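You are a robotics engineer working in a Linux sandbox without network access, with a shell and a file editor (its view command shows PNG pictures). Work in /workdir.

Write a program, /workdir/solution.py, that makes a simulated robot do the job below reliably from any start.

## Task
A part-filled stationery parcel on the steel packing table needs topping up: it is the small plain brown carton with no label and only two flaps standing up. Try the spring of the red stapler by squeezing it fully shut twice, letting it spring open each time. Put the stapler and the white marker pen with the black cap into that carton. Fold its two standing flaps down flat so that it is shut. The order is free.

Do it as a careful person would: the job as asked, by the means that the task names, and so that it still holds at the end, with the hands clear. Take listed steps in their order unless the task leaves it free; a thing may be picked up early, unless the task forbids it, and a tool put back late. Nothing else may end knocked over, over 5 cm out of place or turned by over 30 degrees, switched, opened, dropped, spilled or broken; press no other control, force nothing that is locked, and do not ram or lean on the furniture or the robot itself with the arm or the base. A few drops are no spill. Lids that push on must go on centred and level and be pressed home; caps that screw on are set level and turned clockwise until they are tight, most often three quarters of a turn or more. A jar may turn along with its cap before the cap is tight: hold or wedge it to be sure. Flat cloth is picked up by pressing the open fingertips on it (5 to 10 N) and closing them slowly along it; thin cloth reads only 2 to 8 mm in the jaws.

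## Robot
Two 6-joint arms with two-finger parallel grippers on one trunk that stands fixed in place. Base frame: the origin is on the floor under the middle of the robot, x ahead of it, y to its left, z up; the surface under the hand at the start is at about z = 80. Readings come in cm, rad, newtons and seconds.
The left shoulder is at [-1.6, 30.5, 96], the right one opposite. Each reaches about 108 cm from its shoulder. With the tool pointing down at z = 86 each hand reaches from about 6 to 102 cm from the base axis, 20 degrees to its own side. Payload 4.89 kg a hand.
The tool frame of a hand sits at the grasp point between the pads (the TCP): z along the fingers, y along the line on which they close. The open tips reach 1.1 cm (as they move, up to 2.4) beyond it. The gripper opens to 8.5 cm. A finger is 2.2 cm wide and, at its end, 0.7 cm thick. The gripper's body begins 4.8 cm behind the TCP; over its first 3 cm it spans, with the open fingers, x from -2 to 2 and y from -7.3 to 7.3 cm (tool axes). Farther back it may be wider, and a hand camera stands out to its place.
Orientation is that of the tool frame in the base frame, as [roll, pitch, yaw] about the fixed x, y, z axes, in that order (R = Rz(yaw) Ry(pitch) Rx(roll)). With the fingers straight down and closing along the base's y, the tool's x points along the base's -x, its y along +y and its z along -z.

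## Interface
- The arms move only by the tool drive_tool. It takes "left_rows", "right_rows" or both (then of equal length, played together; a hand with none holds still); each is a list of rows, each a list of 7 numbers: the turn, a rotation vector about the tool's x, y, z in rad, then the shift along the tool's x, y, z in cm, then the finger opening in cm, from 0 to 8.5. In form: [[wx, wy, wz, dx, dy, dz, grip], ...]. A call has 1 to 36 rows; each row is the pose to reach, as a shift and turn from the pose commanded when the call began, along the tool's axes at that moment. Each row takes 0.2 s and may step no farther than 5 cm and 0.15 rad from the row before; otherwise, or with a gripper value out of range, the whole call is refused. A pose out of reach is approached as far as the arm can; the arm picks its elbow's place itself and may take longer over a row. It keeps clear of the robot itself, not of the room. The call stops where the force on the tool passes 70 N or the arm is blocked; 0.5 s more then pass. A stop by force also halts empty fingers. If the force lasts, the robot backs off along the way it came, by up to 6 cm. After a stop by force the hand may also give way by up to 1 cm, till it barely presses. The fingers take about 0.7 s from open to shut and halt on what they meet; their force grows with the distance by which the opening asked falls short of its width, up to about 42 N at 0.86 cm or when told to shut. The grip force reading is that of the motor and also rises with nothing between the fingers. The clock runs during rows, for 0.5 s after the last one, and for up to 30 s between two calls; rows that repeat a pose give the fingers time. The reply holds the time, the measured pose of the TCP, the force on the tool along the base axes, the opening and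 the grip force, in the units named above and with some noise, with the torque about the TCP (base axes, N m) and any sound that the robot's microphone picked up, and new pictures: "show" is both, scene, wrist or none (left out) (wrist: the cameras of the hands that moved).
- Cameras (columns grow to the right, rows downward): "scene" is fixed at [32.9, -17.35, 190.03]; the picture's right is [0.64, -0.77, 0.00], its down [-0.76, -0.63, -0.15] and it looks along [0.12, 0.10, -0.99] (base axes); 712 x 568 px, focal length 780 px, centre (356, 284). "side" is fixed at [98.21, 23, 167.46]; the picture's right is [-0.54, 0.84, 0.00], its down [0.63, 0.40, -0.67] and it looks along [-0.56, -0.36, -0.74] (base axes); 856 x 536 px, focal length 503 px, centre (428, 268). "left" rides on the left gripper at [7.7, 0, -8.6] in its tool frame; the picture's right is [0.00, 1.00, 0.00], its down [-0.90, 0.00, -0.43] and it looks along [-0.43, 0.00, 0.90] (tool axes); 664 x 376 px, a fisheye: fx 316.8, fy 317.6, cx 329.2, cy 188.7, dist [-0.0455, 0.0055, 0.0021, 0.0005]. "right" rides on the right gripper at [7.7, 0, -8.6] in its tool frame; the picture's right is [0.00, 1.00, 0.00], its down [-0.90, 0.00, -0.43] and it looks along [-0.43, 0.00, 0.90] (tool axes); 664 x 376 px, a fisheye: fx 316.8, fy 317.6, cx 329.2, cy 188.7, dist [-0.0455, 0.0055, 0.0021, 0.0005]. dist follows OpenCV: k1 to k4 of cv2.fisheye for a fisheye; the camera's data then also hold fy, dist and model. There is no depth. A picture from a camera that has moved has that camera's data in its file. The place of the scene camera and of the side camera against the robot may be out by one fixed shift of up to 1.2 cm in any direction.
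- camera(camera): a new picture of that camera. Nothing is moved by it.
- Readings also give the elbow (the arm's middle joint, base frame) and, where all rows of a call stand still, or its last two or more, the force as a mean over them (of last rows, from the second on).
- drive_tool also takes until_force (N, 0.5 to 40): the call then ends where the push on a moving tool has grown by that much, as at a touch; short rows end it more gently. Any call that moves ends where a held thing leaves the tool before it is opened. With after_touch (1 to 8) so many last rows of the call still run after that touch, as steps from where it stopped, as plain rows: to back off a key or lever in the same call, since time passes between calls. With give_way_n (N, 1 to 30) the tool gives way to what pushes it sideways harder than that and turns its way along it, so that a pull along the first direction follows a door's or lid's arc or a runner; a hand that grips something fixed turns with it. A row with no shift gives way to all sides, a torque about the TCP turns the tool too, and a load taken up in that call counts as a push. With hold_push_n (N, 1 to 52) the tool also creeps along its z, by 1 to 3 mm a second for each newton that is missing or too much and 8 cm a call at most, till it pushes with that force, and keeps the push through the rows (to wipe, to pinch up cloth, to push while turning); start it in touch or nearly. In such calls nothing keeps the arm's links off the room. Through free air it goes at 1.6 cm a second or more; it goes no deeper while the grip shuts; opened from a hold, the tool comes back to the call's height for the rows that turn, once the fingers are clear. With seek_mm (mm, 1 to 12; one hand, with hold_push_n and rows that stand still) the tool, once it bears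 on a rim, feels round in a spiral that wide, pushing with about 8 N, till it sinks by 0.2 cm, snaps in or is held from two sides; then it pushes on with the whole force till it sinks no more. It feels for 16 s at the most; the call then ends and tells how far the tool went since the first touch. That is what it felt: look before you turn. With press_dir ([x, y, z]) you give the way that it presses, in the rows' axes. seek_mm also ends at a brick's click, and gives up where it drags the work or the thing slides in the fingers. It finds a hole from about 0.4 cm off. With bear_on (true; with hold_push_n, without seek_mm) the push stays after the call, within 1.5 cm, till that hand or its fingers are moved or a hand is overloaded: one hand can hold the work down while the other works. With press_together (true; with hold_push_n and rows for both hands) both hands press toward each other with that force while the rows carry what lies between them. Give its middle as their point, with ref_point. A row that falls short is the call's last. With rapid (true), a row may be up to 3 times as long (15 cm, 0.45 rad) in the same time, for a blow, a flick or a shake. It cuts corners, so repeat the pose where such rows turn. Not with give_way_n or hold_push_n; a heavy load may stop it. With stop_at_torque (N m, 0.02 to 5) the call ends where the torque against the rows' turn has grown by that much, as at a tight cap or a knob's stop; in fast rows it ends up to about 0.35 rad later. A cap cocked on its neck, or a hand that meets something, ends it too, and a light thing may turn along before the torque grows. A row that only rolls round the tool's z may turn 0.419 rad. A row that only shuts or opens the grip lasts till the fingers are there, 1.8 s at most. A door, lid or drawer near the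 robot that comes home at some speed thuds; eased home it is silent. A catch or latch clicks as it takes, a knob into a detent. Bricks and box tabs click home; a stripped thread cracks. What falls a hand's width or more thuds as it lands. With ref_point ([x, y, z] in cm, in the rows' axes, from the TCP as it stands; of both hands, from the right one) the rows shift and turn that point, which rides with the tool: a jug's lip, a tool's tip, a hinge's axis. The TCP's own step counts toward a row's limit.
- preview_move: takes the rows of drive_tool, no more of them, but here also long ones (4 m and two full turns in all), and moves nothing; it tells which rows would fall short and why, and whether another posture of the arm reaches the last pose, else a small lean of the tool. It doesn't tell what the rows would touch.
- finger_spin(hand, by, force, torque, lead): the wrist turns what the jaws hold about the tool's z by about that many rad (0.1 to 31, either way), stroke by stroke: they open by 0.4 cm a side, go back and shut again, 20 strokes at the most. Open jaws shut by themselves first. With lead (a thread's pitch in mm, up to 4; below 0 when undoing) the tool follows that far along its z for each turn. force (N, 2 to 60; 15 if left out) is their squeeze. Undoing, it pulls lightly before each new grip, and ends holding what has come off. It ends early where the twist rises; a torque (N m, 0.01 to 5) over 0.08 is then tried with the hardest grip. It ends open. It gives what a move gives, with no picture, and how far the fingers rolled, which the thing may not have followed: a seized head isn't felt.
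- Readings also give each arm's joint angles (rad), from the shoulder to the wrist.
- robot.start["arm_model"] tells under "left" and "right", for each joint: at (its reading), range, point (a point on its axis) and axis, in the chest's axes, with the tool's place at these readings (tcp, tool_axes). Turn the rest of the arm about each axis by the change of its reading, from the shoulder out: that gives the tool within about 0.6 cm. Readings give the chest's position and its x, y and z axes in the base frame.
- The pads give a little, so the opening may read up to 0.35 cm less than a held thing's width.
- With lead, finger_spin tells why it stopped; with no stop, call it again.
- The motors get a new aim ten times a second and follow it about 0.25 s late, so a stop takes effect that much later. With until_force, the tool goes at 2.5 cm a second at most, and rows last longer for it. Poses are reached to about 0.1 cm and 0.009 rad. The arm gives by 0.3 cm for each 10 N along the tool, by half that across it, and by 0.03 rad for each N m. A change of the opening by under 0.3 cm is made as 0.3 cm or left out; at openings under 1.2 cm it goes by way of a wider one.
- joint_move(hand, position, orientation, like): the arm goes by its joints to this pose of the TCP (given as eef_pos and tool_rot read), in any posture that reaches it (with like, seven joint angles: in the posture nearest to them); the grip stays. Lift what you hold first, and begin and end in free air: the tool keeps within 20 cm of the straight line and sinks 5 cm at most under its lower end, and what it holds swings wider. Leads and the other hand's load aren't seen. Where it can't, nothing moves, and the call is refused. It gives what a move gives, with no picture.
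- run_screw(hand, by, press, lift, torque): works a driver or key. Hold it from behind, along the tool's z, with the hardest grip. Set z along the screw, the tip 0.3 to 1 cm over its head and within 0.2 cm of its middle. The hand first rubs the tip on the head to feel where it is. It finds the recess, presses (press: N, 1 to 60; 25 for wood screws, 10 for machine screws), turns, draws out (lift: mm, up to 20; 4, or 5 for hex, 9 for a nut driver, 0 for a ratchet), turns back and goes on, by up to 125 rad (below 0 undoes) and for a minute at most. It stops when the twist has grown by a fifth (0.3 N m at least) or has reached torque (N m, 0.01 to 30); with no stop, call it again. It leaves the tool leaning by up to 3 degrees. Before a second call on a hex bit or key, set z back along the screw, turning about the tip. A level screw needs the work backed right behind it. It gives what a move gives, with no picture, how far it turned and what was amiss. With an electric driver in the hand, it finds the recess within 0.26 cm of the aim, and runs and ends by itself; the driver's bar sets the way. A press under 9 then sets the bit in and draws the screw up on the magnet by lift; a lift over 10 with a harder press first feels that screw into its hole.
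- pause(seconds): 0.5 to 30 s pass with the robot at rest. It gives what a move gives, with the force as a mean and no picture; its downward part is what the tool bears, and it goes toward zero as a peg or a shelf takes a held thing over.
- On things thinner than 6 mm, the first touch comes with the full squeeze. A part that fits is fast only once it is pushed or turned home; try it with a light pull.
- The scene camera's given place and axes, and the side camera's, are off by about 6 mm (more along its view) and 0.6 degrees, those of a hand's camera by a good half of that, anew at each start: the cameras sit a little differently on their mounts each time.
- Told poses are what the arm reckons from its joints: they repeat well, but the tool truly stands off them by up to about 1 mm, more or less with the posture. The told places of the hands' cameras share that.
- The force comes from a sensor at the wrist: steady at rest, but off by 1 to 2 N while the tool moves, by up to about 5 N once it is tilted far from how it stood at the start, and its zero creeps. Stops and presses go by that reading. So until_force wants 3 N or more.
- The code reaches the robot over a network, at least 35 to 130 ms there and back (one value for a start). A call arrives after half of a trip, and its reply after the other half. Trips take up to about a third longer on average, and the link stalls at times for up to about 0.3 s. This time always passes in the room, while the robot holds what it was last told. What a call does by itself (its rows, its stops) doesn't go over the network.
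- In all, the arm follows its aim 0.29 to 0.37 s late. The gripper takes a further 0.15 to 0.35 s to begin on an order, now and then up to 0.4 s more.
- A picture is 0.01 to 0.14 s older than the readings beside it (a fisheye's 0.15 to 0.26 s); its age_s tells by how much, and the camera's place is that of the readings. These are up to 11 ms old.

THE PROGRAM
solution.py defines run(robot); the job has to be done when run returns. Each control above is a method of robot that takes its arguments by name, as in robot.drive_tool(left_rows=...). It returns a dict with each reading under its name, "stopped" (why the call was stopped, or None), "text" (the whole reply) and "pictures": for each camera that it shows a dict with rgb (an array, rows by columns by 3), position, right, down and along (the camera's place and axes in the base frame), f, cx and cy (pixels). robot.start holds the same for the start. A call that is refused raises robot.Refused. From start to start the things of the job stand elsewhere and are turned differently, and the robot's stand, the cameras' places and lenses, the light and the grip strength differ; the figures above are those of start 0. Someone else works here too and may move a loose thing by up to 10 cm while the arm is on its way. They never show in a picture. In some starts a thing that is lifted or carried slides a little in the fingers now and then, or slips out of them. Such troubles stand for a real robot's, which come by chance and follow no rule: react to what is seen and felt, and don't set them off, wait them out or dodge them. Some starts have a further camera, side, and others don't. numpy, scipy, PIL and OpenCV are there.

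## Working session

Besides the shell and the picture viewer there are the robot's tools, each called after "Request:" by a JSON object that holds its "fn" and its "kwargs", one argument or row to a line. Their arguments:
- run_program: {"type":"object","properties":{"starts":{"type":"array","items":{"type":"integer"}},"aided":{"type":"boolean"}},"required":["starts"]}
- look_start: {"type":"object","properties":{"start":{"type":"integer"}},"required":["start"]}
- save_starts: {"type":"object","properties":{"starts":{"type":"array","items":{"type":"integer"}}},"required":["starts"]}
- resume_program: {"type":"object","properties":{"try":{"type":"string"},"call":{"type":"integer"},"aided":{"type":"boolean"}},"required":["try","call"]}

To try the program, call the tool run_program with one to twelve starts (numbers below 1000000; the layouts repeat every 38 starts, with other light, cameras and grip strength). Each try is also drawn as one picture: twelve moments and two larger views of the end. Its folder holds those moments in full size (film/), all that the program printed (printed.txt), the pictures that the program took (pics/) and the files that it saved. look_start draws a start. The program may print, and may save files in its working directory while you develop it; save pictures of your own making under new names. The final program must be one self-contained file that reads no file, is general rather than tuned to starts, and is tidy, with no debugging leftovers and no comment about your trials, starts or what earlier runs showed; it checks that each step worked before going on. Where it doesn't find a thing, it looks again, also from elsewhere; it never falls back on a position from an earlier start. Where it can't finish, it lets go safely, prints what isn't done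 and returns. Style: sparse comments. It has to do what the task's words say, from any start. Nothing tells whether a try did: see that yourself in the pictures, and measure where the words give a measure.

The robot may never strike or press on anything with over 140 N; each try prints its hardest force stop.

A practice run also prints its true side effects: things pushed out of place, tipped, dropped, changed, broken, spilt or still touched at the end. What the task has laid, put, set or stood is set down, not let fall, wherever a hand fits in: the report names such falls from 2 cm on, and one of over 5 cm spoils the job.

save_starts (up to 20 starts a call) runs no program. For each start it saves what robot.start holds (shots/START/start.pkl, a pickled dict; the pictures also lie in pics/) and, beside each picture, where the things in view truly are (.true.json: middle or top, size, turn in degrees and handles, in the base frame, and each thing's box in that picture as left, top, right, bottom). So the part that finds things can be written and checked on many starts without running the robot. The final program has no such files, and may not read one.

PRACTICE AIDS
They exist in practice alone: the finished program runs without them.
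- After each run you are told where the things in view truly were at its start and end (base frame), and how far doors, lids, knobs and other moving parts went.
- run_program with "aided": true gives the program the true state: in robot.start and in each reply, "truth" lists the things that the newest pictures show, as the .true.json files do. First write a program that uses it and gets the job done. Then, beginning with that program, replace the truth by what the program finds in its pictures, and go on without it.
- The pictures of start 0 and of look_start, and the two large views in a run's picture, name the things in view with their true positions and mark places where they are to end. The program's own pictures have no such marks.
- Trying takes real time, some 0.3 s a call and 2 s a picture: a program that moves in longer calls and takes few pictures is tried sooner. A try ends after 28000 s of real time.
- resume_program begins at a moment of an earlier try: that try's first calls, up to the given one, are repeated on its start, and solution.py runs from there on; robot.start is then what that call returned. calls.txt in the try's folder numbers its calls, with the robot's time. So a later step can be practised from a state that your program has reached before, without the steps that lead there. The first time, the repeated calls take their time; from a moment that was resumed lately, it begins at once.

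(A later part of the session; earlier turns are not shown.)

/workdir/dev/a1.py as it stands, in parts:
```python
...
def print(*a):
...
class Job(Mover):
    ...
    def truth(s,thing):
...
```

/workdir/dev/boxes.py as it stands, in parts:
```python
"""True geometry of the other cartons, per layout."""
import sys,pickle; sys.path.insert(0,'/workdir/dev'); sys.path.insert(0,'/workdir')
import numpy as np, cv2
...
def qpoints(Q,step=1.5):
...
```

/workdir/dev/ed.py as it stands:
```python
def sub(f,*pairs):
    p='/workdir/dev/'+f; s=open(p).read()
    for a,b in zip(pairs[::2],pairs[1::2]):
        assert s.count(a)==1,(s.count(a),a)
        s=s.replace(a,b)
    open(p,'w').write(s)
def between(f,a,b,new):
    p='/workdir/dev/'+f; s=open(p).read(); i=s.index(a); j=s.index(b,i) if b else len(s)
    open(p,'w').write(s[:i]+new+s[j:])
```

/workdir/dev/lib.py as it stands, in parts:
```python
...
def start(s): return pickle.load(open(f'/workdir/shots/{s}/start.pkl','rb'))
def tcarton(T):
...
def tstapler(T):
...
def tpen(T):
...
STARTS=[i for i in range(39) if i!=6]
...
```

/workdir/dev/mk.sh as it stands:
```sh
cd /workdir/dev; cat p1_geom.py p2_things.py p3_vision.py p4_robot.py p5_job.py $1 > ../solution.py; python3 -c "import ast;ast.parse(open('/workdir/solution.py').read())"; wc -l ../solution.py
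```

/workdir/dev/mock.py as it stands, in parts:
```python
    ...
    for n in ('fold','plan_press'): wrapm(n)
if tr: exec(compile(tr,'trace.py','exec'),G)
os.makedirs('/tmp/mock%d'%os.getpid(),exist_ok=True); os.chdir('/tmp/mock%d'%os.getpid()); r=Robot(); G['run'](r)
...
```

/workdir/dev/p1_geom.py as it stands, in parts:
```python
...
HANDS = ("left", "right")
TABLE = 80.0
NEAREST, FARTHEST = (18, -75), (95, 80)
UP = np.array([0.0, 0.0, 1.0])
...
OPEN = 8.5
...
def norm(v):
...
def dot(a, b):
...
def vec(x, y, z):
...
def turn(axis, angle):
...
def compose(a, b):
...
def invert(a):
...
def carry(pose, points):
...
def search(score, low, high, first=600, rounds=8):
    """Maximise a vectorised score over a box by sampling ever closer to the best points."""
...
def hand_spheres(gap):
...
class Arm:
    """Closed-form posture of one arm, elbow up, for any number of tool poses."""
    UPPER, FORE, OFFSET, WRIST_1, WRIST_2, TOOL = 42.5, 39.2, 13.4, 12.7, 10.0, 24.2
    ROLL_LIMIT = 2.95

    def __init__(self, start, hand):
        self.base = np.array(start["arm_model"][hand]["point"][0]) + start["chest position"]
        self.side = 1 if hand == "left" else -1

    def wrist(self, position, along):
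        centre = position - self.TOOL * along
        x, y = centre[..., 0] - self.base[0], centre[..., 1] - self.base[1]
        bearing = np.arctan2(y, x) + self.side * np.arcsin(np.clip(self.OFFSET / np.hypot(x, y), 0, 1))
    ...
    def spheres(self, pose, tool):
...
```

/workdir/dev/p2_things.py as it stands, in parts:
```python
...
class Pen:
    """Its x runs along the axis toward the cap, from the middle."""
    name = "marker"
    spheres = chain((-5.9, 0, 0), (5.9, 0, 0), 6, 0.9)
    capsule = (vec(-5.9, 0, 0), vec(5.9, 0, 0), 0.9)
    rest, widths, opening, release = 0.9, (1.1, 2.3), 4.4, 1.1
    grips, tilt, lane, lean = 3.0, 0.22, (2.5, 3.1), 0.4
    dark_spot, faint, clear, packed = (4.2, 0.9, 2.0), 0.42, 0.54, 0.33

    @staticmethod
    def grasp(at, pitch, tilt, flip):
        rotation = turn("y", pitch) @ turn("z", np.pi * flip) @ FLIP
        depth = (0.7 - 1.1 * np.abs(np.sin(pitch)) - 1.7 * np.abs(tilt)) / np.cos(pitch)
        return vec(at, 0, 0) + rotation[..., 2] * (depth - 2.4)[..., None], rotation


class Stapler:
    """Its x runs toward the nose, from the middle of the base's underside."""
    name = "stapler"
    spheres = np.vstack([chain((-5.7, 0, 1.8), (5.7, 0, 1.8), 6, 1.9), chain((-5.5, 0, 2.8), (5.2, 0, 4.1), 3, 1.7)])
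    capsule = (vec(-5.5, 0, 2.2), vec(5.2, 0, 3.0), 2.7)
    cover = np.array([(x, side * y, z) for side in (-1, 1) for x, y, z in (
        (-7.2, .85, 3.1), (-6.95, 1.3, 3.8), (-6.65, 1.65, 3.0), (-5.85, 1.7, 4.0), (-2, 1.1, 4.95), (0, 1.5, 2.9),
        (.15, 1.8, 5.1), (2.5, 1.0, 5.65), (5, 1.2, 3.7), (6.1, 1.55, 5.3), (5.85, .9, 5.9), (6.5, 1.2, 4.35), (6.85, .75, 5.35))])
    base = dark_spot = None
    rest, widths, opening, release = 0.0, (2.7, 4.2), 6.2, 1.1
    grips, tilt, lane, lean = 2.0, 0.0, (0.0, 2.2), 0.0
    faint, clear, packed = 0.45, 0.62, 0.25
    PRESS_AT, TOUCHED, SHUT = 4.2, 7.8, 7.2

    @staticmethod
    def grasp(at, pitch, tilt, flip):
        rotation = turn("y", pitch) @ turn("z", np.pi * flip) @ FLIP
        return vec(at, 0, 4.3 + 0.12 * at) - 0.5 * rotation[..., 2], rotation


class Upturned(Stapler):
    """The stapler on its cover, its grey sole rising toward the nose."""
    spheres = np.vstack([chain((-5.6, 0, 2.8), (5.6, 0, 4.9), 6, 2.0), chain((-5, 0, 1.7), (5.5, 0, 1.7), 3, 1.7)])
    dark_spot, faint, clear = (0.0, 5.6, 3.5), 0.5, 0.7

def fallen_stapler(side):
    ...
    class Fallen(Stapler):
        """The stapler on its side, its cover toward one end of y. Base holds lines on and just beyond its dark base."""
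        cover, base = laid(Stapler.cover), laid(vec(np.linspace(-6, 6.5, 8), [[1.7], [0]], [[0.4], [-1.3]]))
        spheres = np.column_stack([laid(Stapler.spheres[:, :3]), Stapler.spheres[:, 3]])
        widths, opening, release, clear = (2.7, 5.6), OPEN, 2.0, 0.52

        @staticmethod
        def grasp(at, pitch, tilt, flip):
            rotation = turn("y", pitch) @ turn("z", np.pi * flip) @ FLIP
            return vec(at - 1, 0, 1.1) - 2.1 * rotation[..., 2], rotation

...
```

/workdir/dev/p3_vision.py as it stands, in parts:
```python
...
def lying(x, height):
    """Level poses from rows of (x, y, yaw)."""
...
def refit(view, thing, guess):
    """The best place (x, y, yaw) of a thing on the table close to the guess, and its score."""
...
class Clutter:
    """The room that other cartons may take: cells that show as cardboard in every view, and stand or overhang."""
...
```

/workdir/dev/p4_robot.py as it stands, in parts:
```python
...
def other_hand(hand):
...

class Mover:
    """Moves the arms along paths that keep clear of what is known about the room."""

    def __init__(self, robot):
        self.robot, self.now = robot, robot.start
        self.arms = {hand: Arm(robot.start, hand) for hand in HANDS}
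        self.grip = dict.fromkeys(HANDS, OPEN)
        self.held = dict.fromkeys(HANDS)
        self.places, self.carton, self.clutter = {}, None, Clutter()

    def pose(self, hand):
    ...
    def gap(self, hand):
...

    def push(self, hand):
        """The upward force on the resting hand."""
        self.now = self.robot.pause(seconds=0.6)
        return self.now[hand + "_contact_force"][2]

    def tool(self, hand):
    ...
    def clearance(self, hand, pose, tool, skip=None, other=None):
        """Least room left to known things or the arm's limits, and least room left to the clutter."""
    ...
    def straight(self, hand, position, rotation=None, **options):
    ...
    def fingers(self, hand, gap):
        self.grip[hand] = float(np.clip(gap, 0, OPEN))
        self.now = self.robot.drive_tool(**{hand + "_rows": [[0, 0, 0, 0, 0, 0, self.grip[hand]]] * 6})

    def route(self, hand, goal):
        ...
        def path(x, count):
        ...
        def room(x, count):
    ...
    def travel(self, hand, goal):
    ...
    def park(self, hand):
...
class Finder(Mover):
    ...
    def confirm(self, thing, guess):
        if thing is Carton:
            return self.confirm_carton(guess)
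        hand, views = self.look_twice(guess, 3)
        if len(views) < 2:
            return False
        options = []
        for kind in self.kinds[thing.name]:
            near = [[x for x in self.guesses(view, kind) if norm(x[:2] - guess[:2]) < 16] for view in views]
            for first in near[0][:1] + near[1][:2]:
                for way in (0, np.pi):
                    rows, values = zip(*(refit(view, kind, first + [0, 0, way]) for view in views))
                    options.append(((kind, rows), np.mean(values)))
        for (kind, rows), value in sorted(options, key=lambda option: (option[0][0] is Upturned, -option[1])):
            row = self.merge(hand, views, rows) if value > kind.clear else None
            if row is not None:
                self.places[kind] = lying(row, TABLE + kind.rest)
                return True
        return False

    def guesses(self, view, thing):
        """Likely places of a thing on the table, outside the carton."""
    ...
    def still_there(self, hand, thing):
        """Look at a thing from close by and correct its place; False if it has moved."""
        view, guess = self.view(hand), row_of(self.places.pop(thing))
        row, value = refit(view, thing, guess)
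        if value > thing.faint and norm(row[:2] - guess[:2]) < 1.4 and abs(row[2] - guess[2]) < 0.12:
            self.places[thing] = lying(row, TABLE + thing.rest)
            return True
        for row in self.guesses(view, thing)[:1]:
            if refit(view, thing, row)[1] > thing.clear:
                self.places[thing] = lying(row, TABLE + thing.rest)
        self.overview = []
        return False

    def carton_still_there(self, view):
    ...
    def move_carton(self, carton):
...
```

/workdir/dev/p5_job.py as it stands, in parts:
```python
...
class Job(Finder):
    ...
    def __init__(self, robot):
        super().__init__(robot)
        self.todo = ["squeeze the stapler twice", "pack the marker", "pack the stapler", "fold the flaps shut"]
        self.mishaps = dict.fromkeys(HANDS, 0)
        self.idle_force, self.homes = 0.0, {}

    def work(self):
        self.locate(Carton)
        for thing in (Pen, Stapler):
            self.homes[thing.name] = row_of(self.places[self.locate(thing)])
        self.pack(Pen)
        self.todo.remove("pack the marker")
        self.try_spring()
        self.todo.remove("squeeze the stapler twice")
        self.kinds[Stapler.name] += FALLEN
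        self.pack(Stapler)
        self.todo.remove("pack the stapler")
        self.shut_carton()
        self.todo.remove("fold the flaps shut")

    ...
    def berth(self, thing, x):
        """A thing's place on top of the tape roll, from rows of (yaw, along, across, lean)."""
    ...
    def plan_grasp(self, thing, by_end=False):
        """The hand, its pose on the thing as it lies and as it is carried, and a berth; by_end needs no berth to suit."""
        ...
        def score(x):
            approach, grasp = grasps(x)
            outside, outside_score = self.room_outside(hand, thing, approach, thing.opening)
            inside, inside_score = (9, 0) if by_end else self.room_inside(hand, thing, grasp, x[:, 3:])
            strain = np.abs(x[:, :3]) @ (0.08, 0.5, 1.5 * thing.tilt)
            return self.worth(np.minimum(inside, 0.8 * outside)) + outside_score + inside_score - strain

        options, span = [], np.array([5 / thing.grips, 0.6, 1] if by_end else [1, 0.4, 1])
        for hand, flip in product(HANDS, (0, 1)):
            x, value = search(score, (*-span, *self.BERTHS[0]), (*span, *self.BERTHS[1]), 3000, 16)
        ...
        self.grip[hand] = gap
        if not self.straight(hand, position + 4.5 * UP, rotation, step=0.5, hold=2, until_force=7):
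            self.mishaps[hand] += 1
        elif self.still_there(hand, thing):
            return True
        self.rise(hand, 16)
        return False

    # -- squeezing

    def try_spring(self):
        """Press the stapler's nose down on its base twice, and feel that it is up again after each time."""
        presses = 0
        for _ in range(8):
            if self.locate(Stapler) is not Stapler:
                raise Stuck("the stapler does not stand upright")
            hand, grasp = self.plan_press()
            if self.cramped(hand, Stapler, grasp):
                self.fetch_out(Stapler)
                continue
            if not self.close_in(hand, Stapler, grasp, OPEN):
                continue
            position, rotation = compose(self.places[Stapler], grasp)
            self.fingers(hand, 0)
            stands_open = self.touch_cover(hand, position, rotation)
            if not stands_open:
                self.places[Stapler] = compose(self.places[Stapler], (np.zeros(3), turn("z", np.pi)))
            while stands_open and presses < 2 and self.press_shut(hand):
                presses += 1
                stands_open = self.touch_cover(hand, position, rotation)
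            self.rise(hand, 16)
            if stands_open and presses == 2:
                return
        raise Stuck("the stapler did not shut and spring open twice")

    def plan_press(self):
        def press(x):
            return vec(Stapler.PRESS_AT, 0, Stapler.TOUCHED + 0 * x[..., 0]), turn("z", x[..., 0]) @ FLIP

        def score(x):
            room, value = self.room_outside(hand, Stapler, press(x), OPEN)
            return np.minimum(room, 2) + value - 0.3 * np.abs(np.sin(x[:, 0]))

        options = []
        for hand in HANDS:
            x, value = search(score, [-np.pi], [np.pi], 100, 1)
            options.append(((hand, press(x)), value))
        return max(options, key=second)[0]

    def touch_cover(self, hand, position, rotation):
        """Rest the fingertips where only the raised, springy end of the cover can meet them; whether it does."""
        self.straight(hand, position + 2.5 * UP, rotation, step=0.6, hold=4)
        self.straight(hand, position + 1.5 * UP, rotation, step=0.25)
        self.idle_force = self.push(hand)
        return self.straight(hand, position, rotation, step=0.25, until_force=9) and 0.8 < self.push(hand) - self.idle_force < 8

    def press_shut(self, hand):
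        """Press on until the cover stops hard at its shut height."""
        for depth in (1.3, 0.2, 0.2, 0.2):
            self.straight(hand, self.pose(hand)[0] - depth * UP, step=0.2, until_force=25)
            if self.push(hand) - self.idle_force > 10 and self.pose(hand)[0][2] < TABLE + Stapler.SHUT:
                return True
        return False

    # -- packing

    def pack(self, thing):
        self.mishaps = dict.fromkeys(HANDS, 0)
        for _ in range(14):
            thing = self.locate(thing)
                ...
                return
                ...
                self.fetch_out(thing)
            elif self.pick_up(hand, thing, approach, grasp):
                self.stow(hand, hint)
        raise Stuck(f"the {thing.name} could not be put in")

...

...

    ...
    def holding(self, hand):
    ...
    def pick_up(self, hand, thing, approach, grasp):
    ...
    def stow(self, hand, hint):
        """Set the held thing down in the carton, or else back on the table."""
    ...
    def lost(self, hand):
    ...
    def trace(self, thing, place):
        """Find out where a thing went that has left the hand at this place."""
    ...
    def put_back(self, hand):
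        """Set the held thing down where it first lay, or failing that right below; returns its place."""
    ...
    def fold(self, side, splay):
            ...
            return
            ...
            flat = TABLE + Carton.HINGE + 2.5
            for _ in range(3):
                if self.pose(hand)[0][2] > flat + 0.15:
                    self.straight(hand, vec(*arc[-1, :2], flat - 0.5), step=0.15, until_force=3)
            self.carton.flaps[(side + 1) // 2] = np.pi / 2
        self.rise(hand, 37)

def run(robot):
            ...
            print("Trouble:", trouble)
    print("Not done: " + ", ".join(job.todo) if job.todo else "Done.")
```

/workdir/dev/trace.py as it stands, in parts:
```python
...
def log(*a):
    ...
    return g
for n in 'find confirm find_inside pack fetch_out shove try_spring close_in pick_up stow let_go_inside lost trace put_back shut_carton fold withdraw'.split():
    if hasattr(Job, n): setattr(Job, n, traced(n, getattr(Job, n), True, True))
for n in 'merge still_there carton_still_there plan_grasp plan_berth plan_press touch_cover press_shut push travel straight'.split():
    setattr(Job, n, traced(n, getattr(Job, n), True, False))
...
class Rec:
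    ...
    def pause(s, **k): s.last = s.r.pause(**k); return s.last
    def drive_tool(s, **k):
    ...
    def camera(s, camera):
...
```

```bash
cd /workdir; cat > /tmp/e.py <<'E'
import sys; sys.path.insert(0,'/workdir/dev')
from ed import *
sub('p2_things.py',
'''    name = "marker"
''','''    name, on_side = "marker", False
''',
'''    name = "stapler"
''','''    name, on_side = "stapler", False
''',
'''    PRESS_AT, TOUCHED, SHUT = 4.2, 7.8, 7.2
''','''    shut, ease = (4.0, 4.85), 0.9
''',
'''        return vec(at, 0, 4.3 + 0.12 * at) - 0.5 * rotation[..., 2], rotation
''','''        return vec(at, 0, 4.3 + 0.12 * at) - 0.5 * rotation[..., 2], rotation

    @staticmethod
    def bite(swing, flip):
        """Jaws over and under the nose, coming from so far round from straight ahead."""
        return vec(4.8, 0, 2.9), turn("z", swing - np.pi / 2) @ turn("x", np.pi / 2) @ turn("z", np.pi * flip)
''',
'''        widths, opening, release, clear = (2.7, 5.6), OPEN, 2.0, 0.52
''','''        widths, opening, release, clear = (2.7, 5.6), OPEN, 2.0, 0.52
        on_side, ease = True, 0.4
''',
'vec(at - 1, 0, 1.1)','vec(at + 1, 0, 1.1)')
sub('p4_robot.py',
'''        self.now = self.robot.drive_tool(**{hand + "_rows": [[0, 0, 0, 0, 0, 0, self.grip[hand]]] * 6})
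''','''        for _ in range(3):
            self.now = self.robot.drive_tool(**{hand + "_rows": [[0, 0, 0, 0, 0, 0, self.grip[hand]]] * 6})
            if not self.now["stopped"]:
                return
''',
'''    def push(self, hand):
        """The upward force on the resting hand."""
        self.now = self.robot.pause(seconds=0.6)
        return self.now[hand + "_contact_force"][2]
''','''    def grip_force(self, hand):
        self.now = self.robot.pause(seconds=0.5)
        return self.now[hand + "_gripper_force"]
''',
'''                    options.append(((kind, rows), np.mean(values)))
        for (kind, rows), value in sorted(options, key=lambda option: (option[0][0] is Upturned, -option[1])):
''','''                    # Taken end for end, a sloping top seems turned between the two views.
                    rank = kind is Upturned, 2 * abs(rows[0][2] - rows[1][2]) - np.mean(values)
                    options.append(((kind, rows, np.mean(values)), rank))
        for (kind, rows, value), _ in sorted(options, key=second):
''',
'''        for row in self.guesses(view, thing)[:1]:
            if refit(view, thing, row)[1] > thing.clear:
                self.places[thing] = lying(row, TABLE + thing.rest)
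        self.overview = []
        return False
''','''        self.overview = [view]
        return False
''')
between('p5_job.py','    # -- squeezing','    # -- packing','''    # -- squeezing

    def try_spring(self, hand):
        """See to the squeezes that the held stapler still needs; False if it is on the table again instead."""
        thing, _ = self.held[hand]
        if self.squeezes < 2 and not thing.on_side:
            self.meet(hand)
        if not self.holding(hand):
            self.lost(hand)
        elif self.squeezes < 2:
            self.mishaps[hand] += 1
            self.trace(thing, self.put_back(hand))
        return self.held[hand] is not None

    def meet(self, hand):
        """Hold the stapler out by its sides while the other hand squeezes its nose."""
        thing, grasp = self.held[hand]
        helper = other_hand(hand)
        (place, ready, bite), room = self.plan_meeting(hand)
        if room < 0.7 or not self.travel(hand, compose(place, grasp)) or not self.holding(hand):
            return
        self.places[thing] = place
        if self.travel(helper, ready) and self.holding(hand):
            # The held half stays where it is, so the jaws shut on a middle nearer to it.
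            if self.straight(helper, *bite, step=0.5, until_force=5) and self.holding(hand):
                self.straight(helper, bite[0] + 0.7 * place[1][:, 2], bite[1], step=0.3)
                while self.squeezes < 2 and self.holding(hand) and self.squeeze(helper, thing):
                    pass
                self.straight(helper, *bite, step=0.3)
            self.straight(helper, *ready, step=1.0)
        self.park(helper)
        del self.places[thing]

    def plan_meeting(self, hand):
        """A place for the stapler low over the free table, the other hand's poses before and at it, and their room."""
        thing, grasp = self.held[hand]
        helper, jaws = other_hand(hand), hand_spheres(OPEN)
        corners = np.array([self.homes[Stapler.name][:2], self.homes[Pen.name][:2], self.carton.pose[0][:2]])

        def poses(x):
            along, inward, height, yaw, pitch, roll, swing = x.T
            rotation = turn("z", yaw) @ turn("y", pitch) @ turn("x", roll)
            lowest = (rotation[..., 2, :] @ thing.spheres[:, :3].T - thing.spheres[:, 3]).min(-1)
            spot = vec((1 - along) * (1 - inward), along * (1 - inward), inward) @ corners
            place = vec(*spot.T, TABLE + height - lowest), rotation
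            position, rotation = compose(place, thing.bite(swing, flip))
            return place, (position - 11 * rotation[..., 2], rotation), (position, rotation)

        def rooms(x):
            place, ready, bite = poses(x)
            stances = (hand, compose(place, grasp), hand_spheres(self.gap(hand))), (helper, bite, jaws), (helper, ready, jaws)
            known, clutter = np.min([self.clearance(*stance) for stance in stances], 0)
            bodies = [self.arms[side].spheres(pose, tool)[:2] for side, pose, tool in stances]
            floor = np.min([low_room(*body, place[0]) for body in bodies], 0)
            return known, floor, room_between(*bodies[0], *bodies[1]), clutter

        def score(x):
            shortfall = np.maximum(np.array([4, 3.5, 2.5, 4])[:, None] - rooms(x), 0)
            # Should it slip, it is to fall a short way, and far from the table's edge and from the carton.
            middle = carry(poses(x)[0], vec(0, 0, 2.5)[None])[:, 0]
            exposed = np.maximum(corners[2, 0] - middle[:, 0], 0) + np.maximum(13 - self.carton.distance(middle), 0)
            return -np.array([0.5, 1, 2, 0.2]) @ shortfall ** 2 - 0.15 * middle[:, 2] - 0.1 * exposed

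        options = []
        for flip in (0, 1, 0, 1):
            x, value = search(score, (0, 0, 2, -np.pi, -1, -1.1, -1.6), (1, 0.4, 14, np.pi, 0.2, 1.1, 1.6), 1500, 14)
            options.append(((poses(x), np.min(rooms(x[None])[:3])), value))
        return max(options, key=second)[0]

    def clamps_shut(self, hand):
        """Whether the jaws bear hard on something as thick as the shut stapler."""
        return self.grip_force(hand) > 15 and Stapler.shut[0] < self.gap(hand) < Stapler.shut[1]

    def squeeze(self, hand, thing):
        """One squeeze. It counts if the stapler shut fully and its spring then followed the opening jaws."""
        self.fingers(hand, 0)
        worked = self.clamps_shut(hand)
        self.fingers(hand, self.gap(hand) + thing.ease)
        worked = worked and self.grip_force(hand) > 0.5
        self.fingers(hand, OPEN)
        self.squeezes += worked
        return worked

    def take_hold(self, hand, thing):
        """Shut the jaws. A stapler on its side is squeezed by this very grip, so that is left for the last squeeze."""
        if thing.on_side and self.squeezes == 0:
            self.squeeze(hand, thing)
        self.fingers(hand, 0)
        self.squeezes += thing.on_side and self.clamps_shut(hand)

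''')
sub('p5_job.py',
'''        self.todo = ["squeeze the stapler twice", "pack the marker", "pack the stapler", "fold the flaps shut"]
''','''        self.todo = ["pack the marker", "pack the stapler", "fold the flaps shut"]
''',
'self.idle_force, self.homes = 0.0, {}','self.squeezes, self.homes = 0, {}',
'''        self.try_spring()
        self.todo.remove("squeeze the stapler twice")
''','',
'''            elif self.pick_up(hand, thing, approach, grasp):
                self.stow(hand, hint)
''','''            elif self.pick_up(hand, thing, approach, grasp) and (thing is Pen or self.try_spring(hand)):
                self.stow(hand, hint)
''',
'''            self.fingers(hand, 0)
            self.held[hand] = thing, grasp
''','''            self.take_hold(hand, thing)
            self.held[hand] = thing, grasp
''',
'''    print("Not done: " + ", ".join(job.todo) if job.todo else "Done.")
''','''    undone = ["squeeze the stapler twice"] * (job.squeezes < 2) + job.todo
    print("Not done: " + ", ".join(undone) if undone else "Done.")
''')
sub('p4_robot.py','''class Mover:
''','''def room_between(a, a_radii, b, b_radii):
    """The least room between two sets of spheres."""
    squares = dot(a, a)[..., None] + dot(b, b)[..., None, :] - 2 * a @ np.swapaxes(b, -1, -2)
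    return (np.sqrt(np.maximum(squares, 0)) - a_radii[:, None] - b_radii).min((-1, -2))


def low_room(points, radii, spot):
    """Room of a hand and its wrist to the trunk, and to the table, where low things may lie away from the spot."""
    points, radii = points[..., :-Arm.LONG_LINKS, :], radii[:-Arm.LONG_LINKS]
    things = np.clip(0.3 * (norm((points - spot[..., None, :])[..., :2]) - 10), 0, 7)
    return (np.minimum(points[..., 0] - TRUNK, points[..., 2] - TABLE - things) - radii).min(-1)


class Mover:
''')
sub('p1_geom.py','TABLE = 80.0\n','TABLE, TRUNK = 80.0, 10.0\n','    ROLL_LIMIT = 2.95\n','    ROLL_LIMIT, LONG_LINKS = 2.95, 16\n')
sub('trace.py',"shove try_spring close_in","shove try_spring meet squeeze close_in","plan_press touch_cover press_shut push travel","plan_meeting clamps_shut grip_force travel")
E
python3 /tmp/e.py; cat > dev/m1.py <<'E'
import sys,time; sys.path.insert(0,'/workdir/dev'); sys.path.insert(0,'/workdir')
import lib; from lib import *
import boxes
class R: pass
_s=lib.search; best=[]
for s in [int(a) for a in sys.argv[1:]] or STARTS[:37]:
    st=start(s); T=truth(s); r=R(); r.start=st; j=Job(r); j.move_carton(tcarton(T))
    j.homes={'stapler':tstapler(T),'marker':tpen(T)}; j.places[Stapler]=lying(tstapler(T),80)
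    j.places[Pen]=j.berth(Pen,np.array([0.62,0,1,0.]))
    Q=boxes.room(s)
    class C:
        def distance(self,p): return ndimage.map_coordinates(F,np.moveaxis((p-Clutter.CORNER)/2,-1,0),order=1,mode='nearest')-1
    g=Clutter().grid; m=np.zeros(g.shape[:3],bool); q=np.round((boxes.qpoints(Q)-Clutter.CORNER)/2).astype(int); q=q[((q>=0)&(q<m.shape)).all(1)]; m[tuple(q.T)]=1; F=2*ndimage.distance_transform_edt(~m); j.clutter=C()
    hand,ap,gr,hint=j.plan_grasp(Stapler); j.held[hand]=(Stapler,gr); j.now=dict(st); j.now[hand+'_finger_gap']=3.6; del j.places[Stapler]
    t=time.time(); (pl,ready,bite),room=j.plan_meeting(hand); t=time.time()-t; h=other_hand(hand)
    A=compose(pl,gr); S=[(hand,A,hand_spheres(3.6)),(h,bite,hand_spheres(OPEN)),(h,ready,hand_spheres(OPEN))]; B=[j.arms[a].spheres(b,c)[:2] for a,b,c in S]
    mid=carry(pl,vec(0,0,2.5)[None])[0]
    print(s,hand[0],'at %.1f p %.1f cam %.0f'%(gr[0][0],gr[1][0,2],gr[1][0,0]),'room %.1f'%room,np.min([j.clearance(*x) for x in S],0).round(1),'fl %.1f ap %.1f'%(min(low_room(*b,pl[0]) for b in B),room_between(*B[0],*B[1])),'dx %.0f z %.0f c %.0f'%(mid[0]-j.carton.pose[0][0],mid[2]-80,j.carton.distance(mid)),'tilt %.0f %.0f'%tuple(np.degrees(np.arccos([-A[1][2,2],-bite[1][2,2]]))),'%.1fs'%t,flush=True)
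E
(OMP_NUM_THREADS=1 python3 dev/m1.py 0 1 2 3 4 5 7 8 9 10 11 12 13 14 15 16 17 18 >/tmp/a & OMP_NUM_THREADS=1 python3 dev/m1.py $(seq 19 37) > /tmp/b; wait); cat /tmp/a /tmp/b
```

```text
0 l at 0.4 p -0.1 cam -1 room 2.7 [4.8 8.4] fl 3.4 ap 2.7 dx 5 z 6 c 25 tilt 58 43 3.1s
1 l at 0.4 p -0.1 cam -1 room 2.9 [4.9 4.4] fl 3.5 ap 2.9 dx 4 z 6 c 25 tilt 59 40 2.9s
2 l at 0.3 p -0.1 cam -1 room 2.7 [ 4.1 10. ] fl 3.4 ap 2.7 dx 3 z 6 c 27 tilt 57 37 3.3s
3 l at 0.9 p -0.0 cam -1 room 2.7 [4.3 4.5] fl 3.5 ap 2.7 dx 6 z 6 c 28 tilt 59 38 3.1s
4 r at 1.2 p 0.0 cam -1 room 2.5 [4.1 5.7] fl 3.8 ap 2.5 dx -1 z 7 c 16 tilt 48 47 2.6s
5 l at -0.1 p 0.1 cam 1 room 3.2 [3.9 4.8] fl 4.7 ap 3.2 dx 6 z 10 c 18 tilt 80 15 3.0s
7 r at 0.7 p -0.3 cam -1 room 1.4 [5.7 9.6] fl 3.5 ap 1.4 dx 1 z 7 c 13 tilt 62 42 3.0s
8 l at -0.1 p 0.1 cam 1 room 3.5 [3.9 7.7] fl 4.1 ap 3.5 dx 0 z 10 c 21 tilt 82 14 2.8s
9 l at 0.2 p -0.1 cam -1 room 2.7 [4.  8.7] fl 3.4 ap 2.7 dx 3 z 6 c 24 tilt 57 43 2.8s
10 l at 0.5 p -0.1 cam -1 room 2.7 [4.7 4.9] fl 3.4 ap 2.7 dx -0 z 6 c 22 tilt 59 42 2.7s
11 l at -0.1 p 0.1 cam 1 room 3.5 [3.8 4.8] fl 8.1 ap 3.5 dx 10 z 14 c 13 tilt 81 17 2.9s
12 r at 1.8 p 0.3 cam 1 room 2.3 [ 3.9 11.3] fl 3.8 ap 2.3 dx -4 z 7 c 21 tilt 52 49 2.5s
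13 l at 0.1 p -0.1 cam -1 room 3.0 [4.2 4.2] fl 3.5 ap 3.0 dx -5 z 6 c 17 tilt 46 44 2.3s
14 l at 0.3 p -0.1 cam -1 room 2.7 [4.2 5. ] fl 3.5 ap 2.7 dx 4 z 6 c 24 tilt 61 45 2.1s
15 l at 0.3 p -0.1 cam -1 room 2.7 [ 4. 12.] fl 3.4 ap 2.7 dx 0 z 7 c 20 tilt 63 44 2.0s
16 r at 0.3 p -0.3 cam -1 room 1.5 [3.8 8.4] fl 3.5 ap 1.5 dx 3 z 7 c 23 tilt 47 45 1.9s
17 l at 0.2 p -0.1 cam -1 room 2.4 [ 4. 10.] fl 3.5 ap 2.4 dx -0 z 7 c 24 tilt 61 44 2.0s
18 l at 0.2 p -0.1 cam -1 room 2.6 [4.1 7.4] fl 5.6 ap 2.6 dx 2 z 8 c 27 tilt 47 43 1.8s
19 l at 1.7 p -0.0 cam -1 room 2.1 [3.9 4.5] fl 6.4 ap 2.1 dx 1 z 13 c 22 tilt 73 22 2.9s
20 l at 0.1 p -0.1 cam -1 room 2.6 [ 4.5 12. ] fl 3.4 ap 2.6 dx -2 z 6 c 19 tilt 57 42 3.3s
21 r at 0.5 p 0.2 cam 1 room 3.1 [4.1 4.6] fl 6.7 ap 3.1 dx -3 z 8 c 22 tilt 49 63 2.8s
22 l at 0.5 p -0.1 cam -1 room 2.6 [6.1 5. ] fl 3.4 ap 2.6 dx 6 z 6 c 32 tilt 62 40 3.1s
23 r at -0.1 p 0.1 cam 1 room 3.4 [4.8 8.7] fl 5.4 ap 3.4 dx -4 z 9 c 17 tilt 53 54 3.0s
24 l at 0.2 p -0.1 cam -1 room 3.0 [4.5 5.8] fl 3.5 ap 3.0 dx 3 z 6 c 23 tilt 57 39 3.0s
25 r at 1.9 p 0.3 cam 1 room 2.3 [4.2 5.1] fl 4.4 ap 2.3 dx -1 z 8 c 17 tilt 53 49 2.8s
26 l at -0.0 p 0.1 cam 1 room 3.5 [4.  8.8] fl 4.0 ap 3.5 dx 0 z 10 c 28 tilt 82 15 2.4s
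27 l at 0.2 p -0.1 cam -1 room 2.7 [5.4 8. ] fl 3.5 ap 2.7 dx 1 z 6 c 27 tilt 57 43 2.2s
28 l at -0.0 p 0.1 cam 1 room 3.1 [5.4 5.3] fl 3.4 ap 3.1 dx 1 z 6 c 24 tilt 59 39 2.9s
29 r at 0.9 p 0.0 cam -1 room 2.6 [4.7 4.4] fl 4.3 ap 2.6 dx -6 z 7 c 14 tilt 44 48 2.7s
30 l at 0.3 p -0.1 cam -1 room 2.8 [5.3 8. ] fl 3.4 ap 2.8 dx 1 z 6 c 36 tilt 57 39 2.5s
31 l at 0.1 p -0.1 cam -1 room 2.6 [3.9 5.1] fl 3.4 ap 2.6 dx 3 z 10 c 16 tilt 70 14 2.5s
32 r at 0.2 p 0.1 cam 1 room 2.8 [5.6 5.3] fl 5.3 ap 2.8 dx -1 z 7 c 25 tilt 44 61 2.4s
33 l at -0.5 p -0.3 cam -1 room 1.8 [4.7 5.6] fl 3.7 ap 1.8 dx 2 z 7 c 23 tilt 62 34 1.9s
34 l at -0.3 p 0.3 cam 1 room 2.5 [3.9 4.1] fl 3.6 ap 2.5 dx 8 z 14 c 17 tilt 65 27 3.0s
35 l at 0.1 p -0.1 cam -1 room 2.4 [3.9 4.6] fl 5.2 ap 2.4 dx 4 z 12 c 16 tilt 69 18 1.9s
36 r at 0.6 p -0.3 cam -1 room 1.3 [6.6 6.5] fl 3.5 ap 1.3 dx 0 z 6 c 18 tilt 54 37 1.8s
37 l at 0.1 p -0.1 cam -1 room 2.5 [4.  4.9] fl 8.4 ap 2.5 dx 6 z 14 c 18 tilt 63 21 1.8s
```

```bash
cd /workdir; cat > /tmp/e.py <<'E'
import sys; sys.path.insert(0,'/workdir/dev')
from ed import *
sub('p5_job.py',
'''            strain = np.abs(x[:, :3]) @ (0.08, 0.5, 1.5 * thing.tilt)
''','''            strain = np.abs(x[:, :3]) @ (0.08, 0.5, 1.5 * thing.tilt)
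            if thing is not Pen and self.squeezes < 2 and not thing.on_side:
                # The nose is to stay free for the other hand.
                strain += 0.12 * np.maximum(grasp[0][:, 0] - 10 * np.minimum(grasp[1][:, 0, 2], 0) - 1, 0)
''')
E
python3 /tmp/e.py; OMP_NUM_THREADS=1 python3 dev/m1.py 7 16 33 36 19 12 25 4; cat >> dev/trace.py <<'E'
if hasattr(Job, 'squeeze'):
    _gf = Job.grip_force
    def _gf2(s, hand):
        r = _gf(s, hand); o = other_hand(hand)
        extra = ''
        if s.robot.T and s.held[o]:
            s.robot.camera(camera=hand); a = s.robot.T['stapler arm']; P = invert(compose(s.pose(o), invert(s.held[o][1])))
            extra = 'now %s pivot %s handle %s' % (a['now'], carry(P, np.array([a['pivot']]))[0], carry(P, np.array(a['handles']))[0])
        log('  gap', s.gap(hand), 'F', np.array(s.now[hand + '_contact_force']), 'other', s.gap(o), extra); return r
    Job.grip_force = _gf2
E
sh dev/mk.sh trace.py
```

```text
7 r at -0.0 p -0.3 cam -1 room 1.5 [4.8 5.4] fl 3.5 ap 1.5 dx 1 z 6 c 19 tilt 46 42 2.2s
16 r at 0.3 p -0.2 cam -1 room 1.7 [5.2 4. ] fl 3.4 ap 1.7 dx 2 z 6 c 23 tilt 50 39 1.8s
33 l at -1.9 p -0.2 cam -1 room 2.5 [4.3 8.2] fl 3.4 ap 2.5 dx 1 z 6 c 23 tilt 46 48 2.4s
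36 r at -0.1 p -0.3 cam -1 room 1.5 [4.3 6.5] fl 5.9 ap 1.5 dx 1 z 9 c 13 tilt 47 43 2.0s
19 l at 1.7 p -0.0 cam -1 room 2.2 [3.9 4.1] fl 3.5 ap 2.2 dx -2 z 9 c 17 tilt 58 37 2.0s
12 r at 1.0 p 0.0 cam -1 room 2.6 [4.2 4.7] fl 3.4 ap 2.6 dx 3 z 7 c 24 tilt 55 55 2.0s
25 r at 1.5 p 0.3 cam 1 room 2.5 [4.1 4.6] fl 3.7 ap 2.5 dx -0 z 8 c 16 tilt 55 48 2.0s
4 r at 1.0 p 0.0 cam -1 room 2.6 [5.5 4.7] fl 3.5 ap 2.6 dx 1 z 6 c 15 tilt 60 39 2.0s
1451 ../solution.py
```

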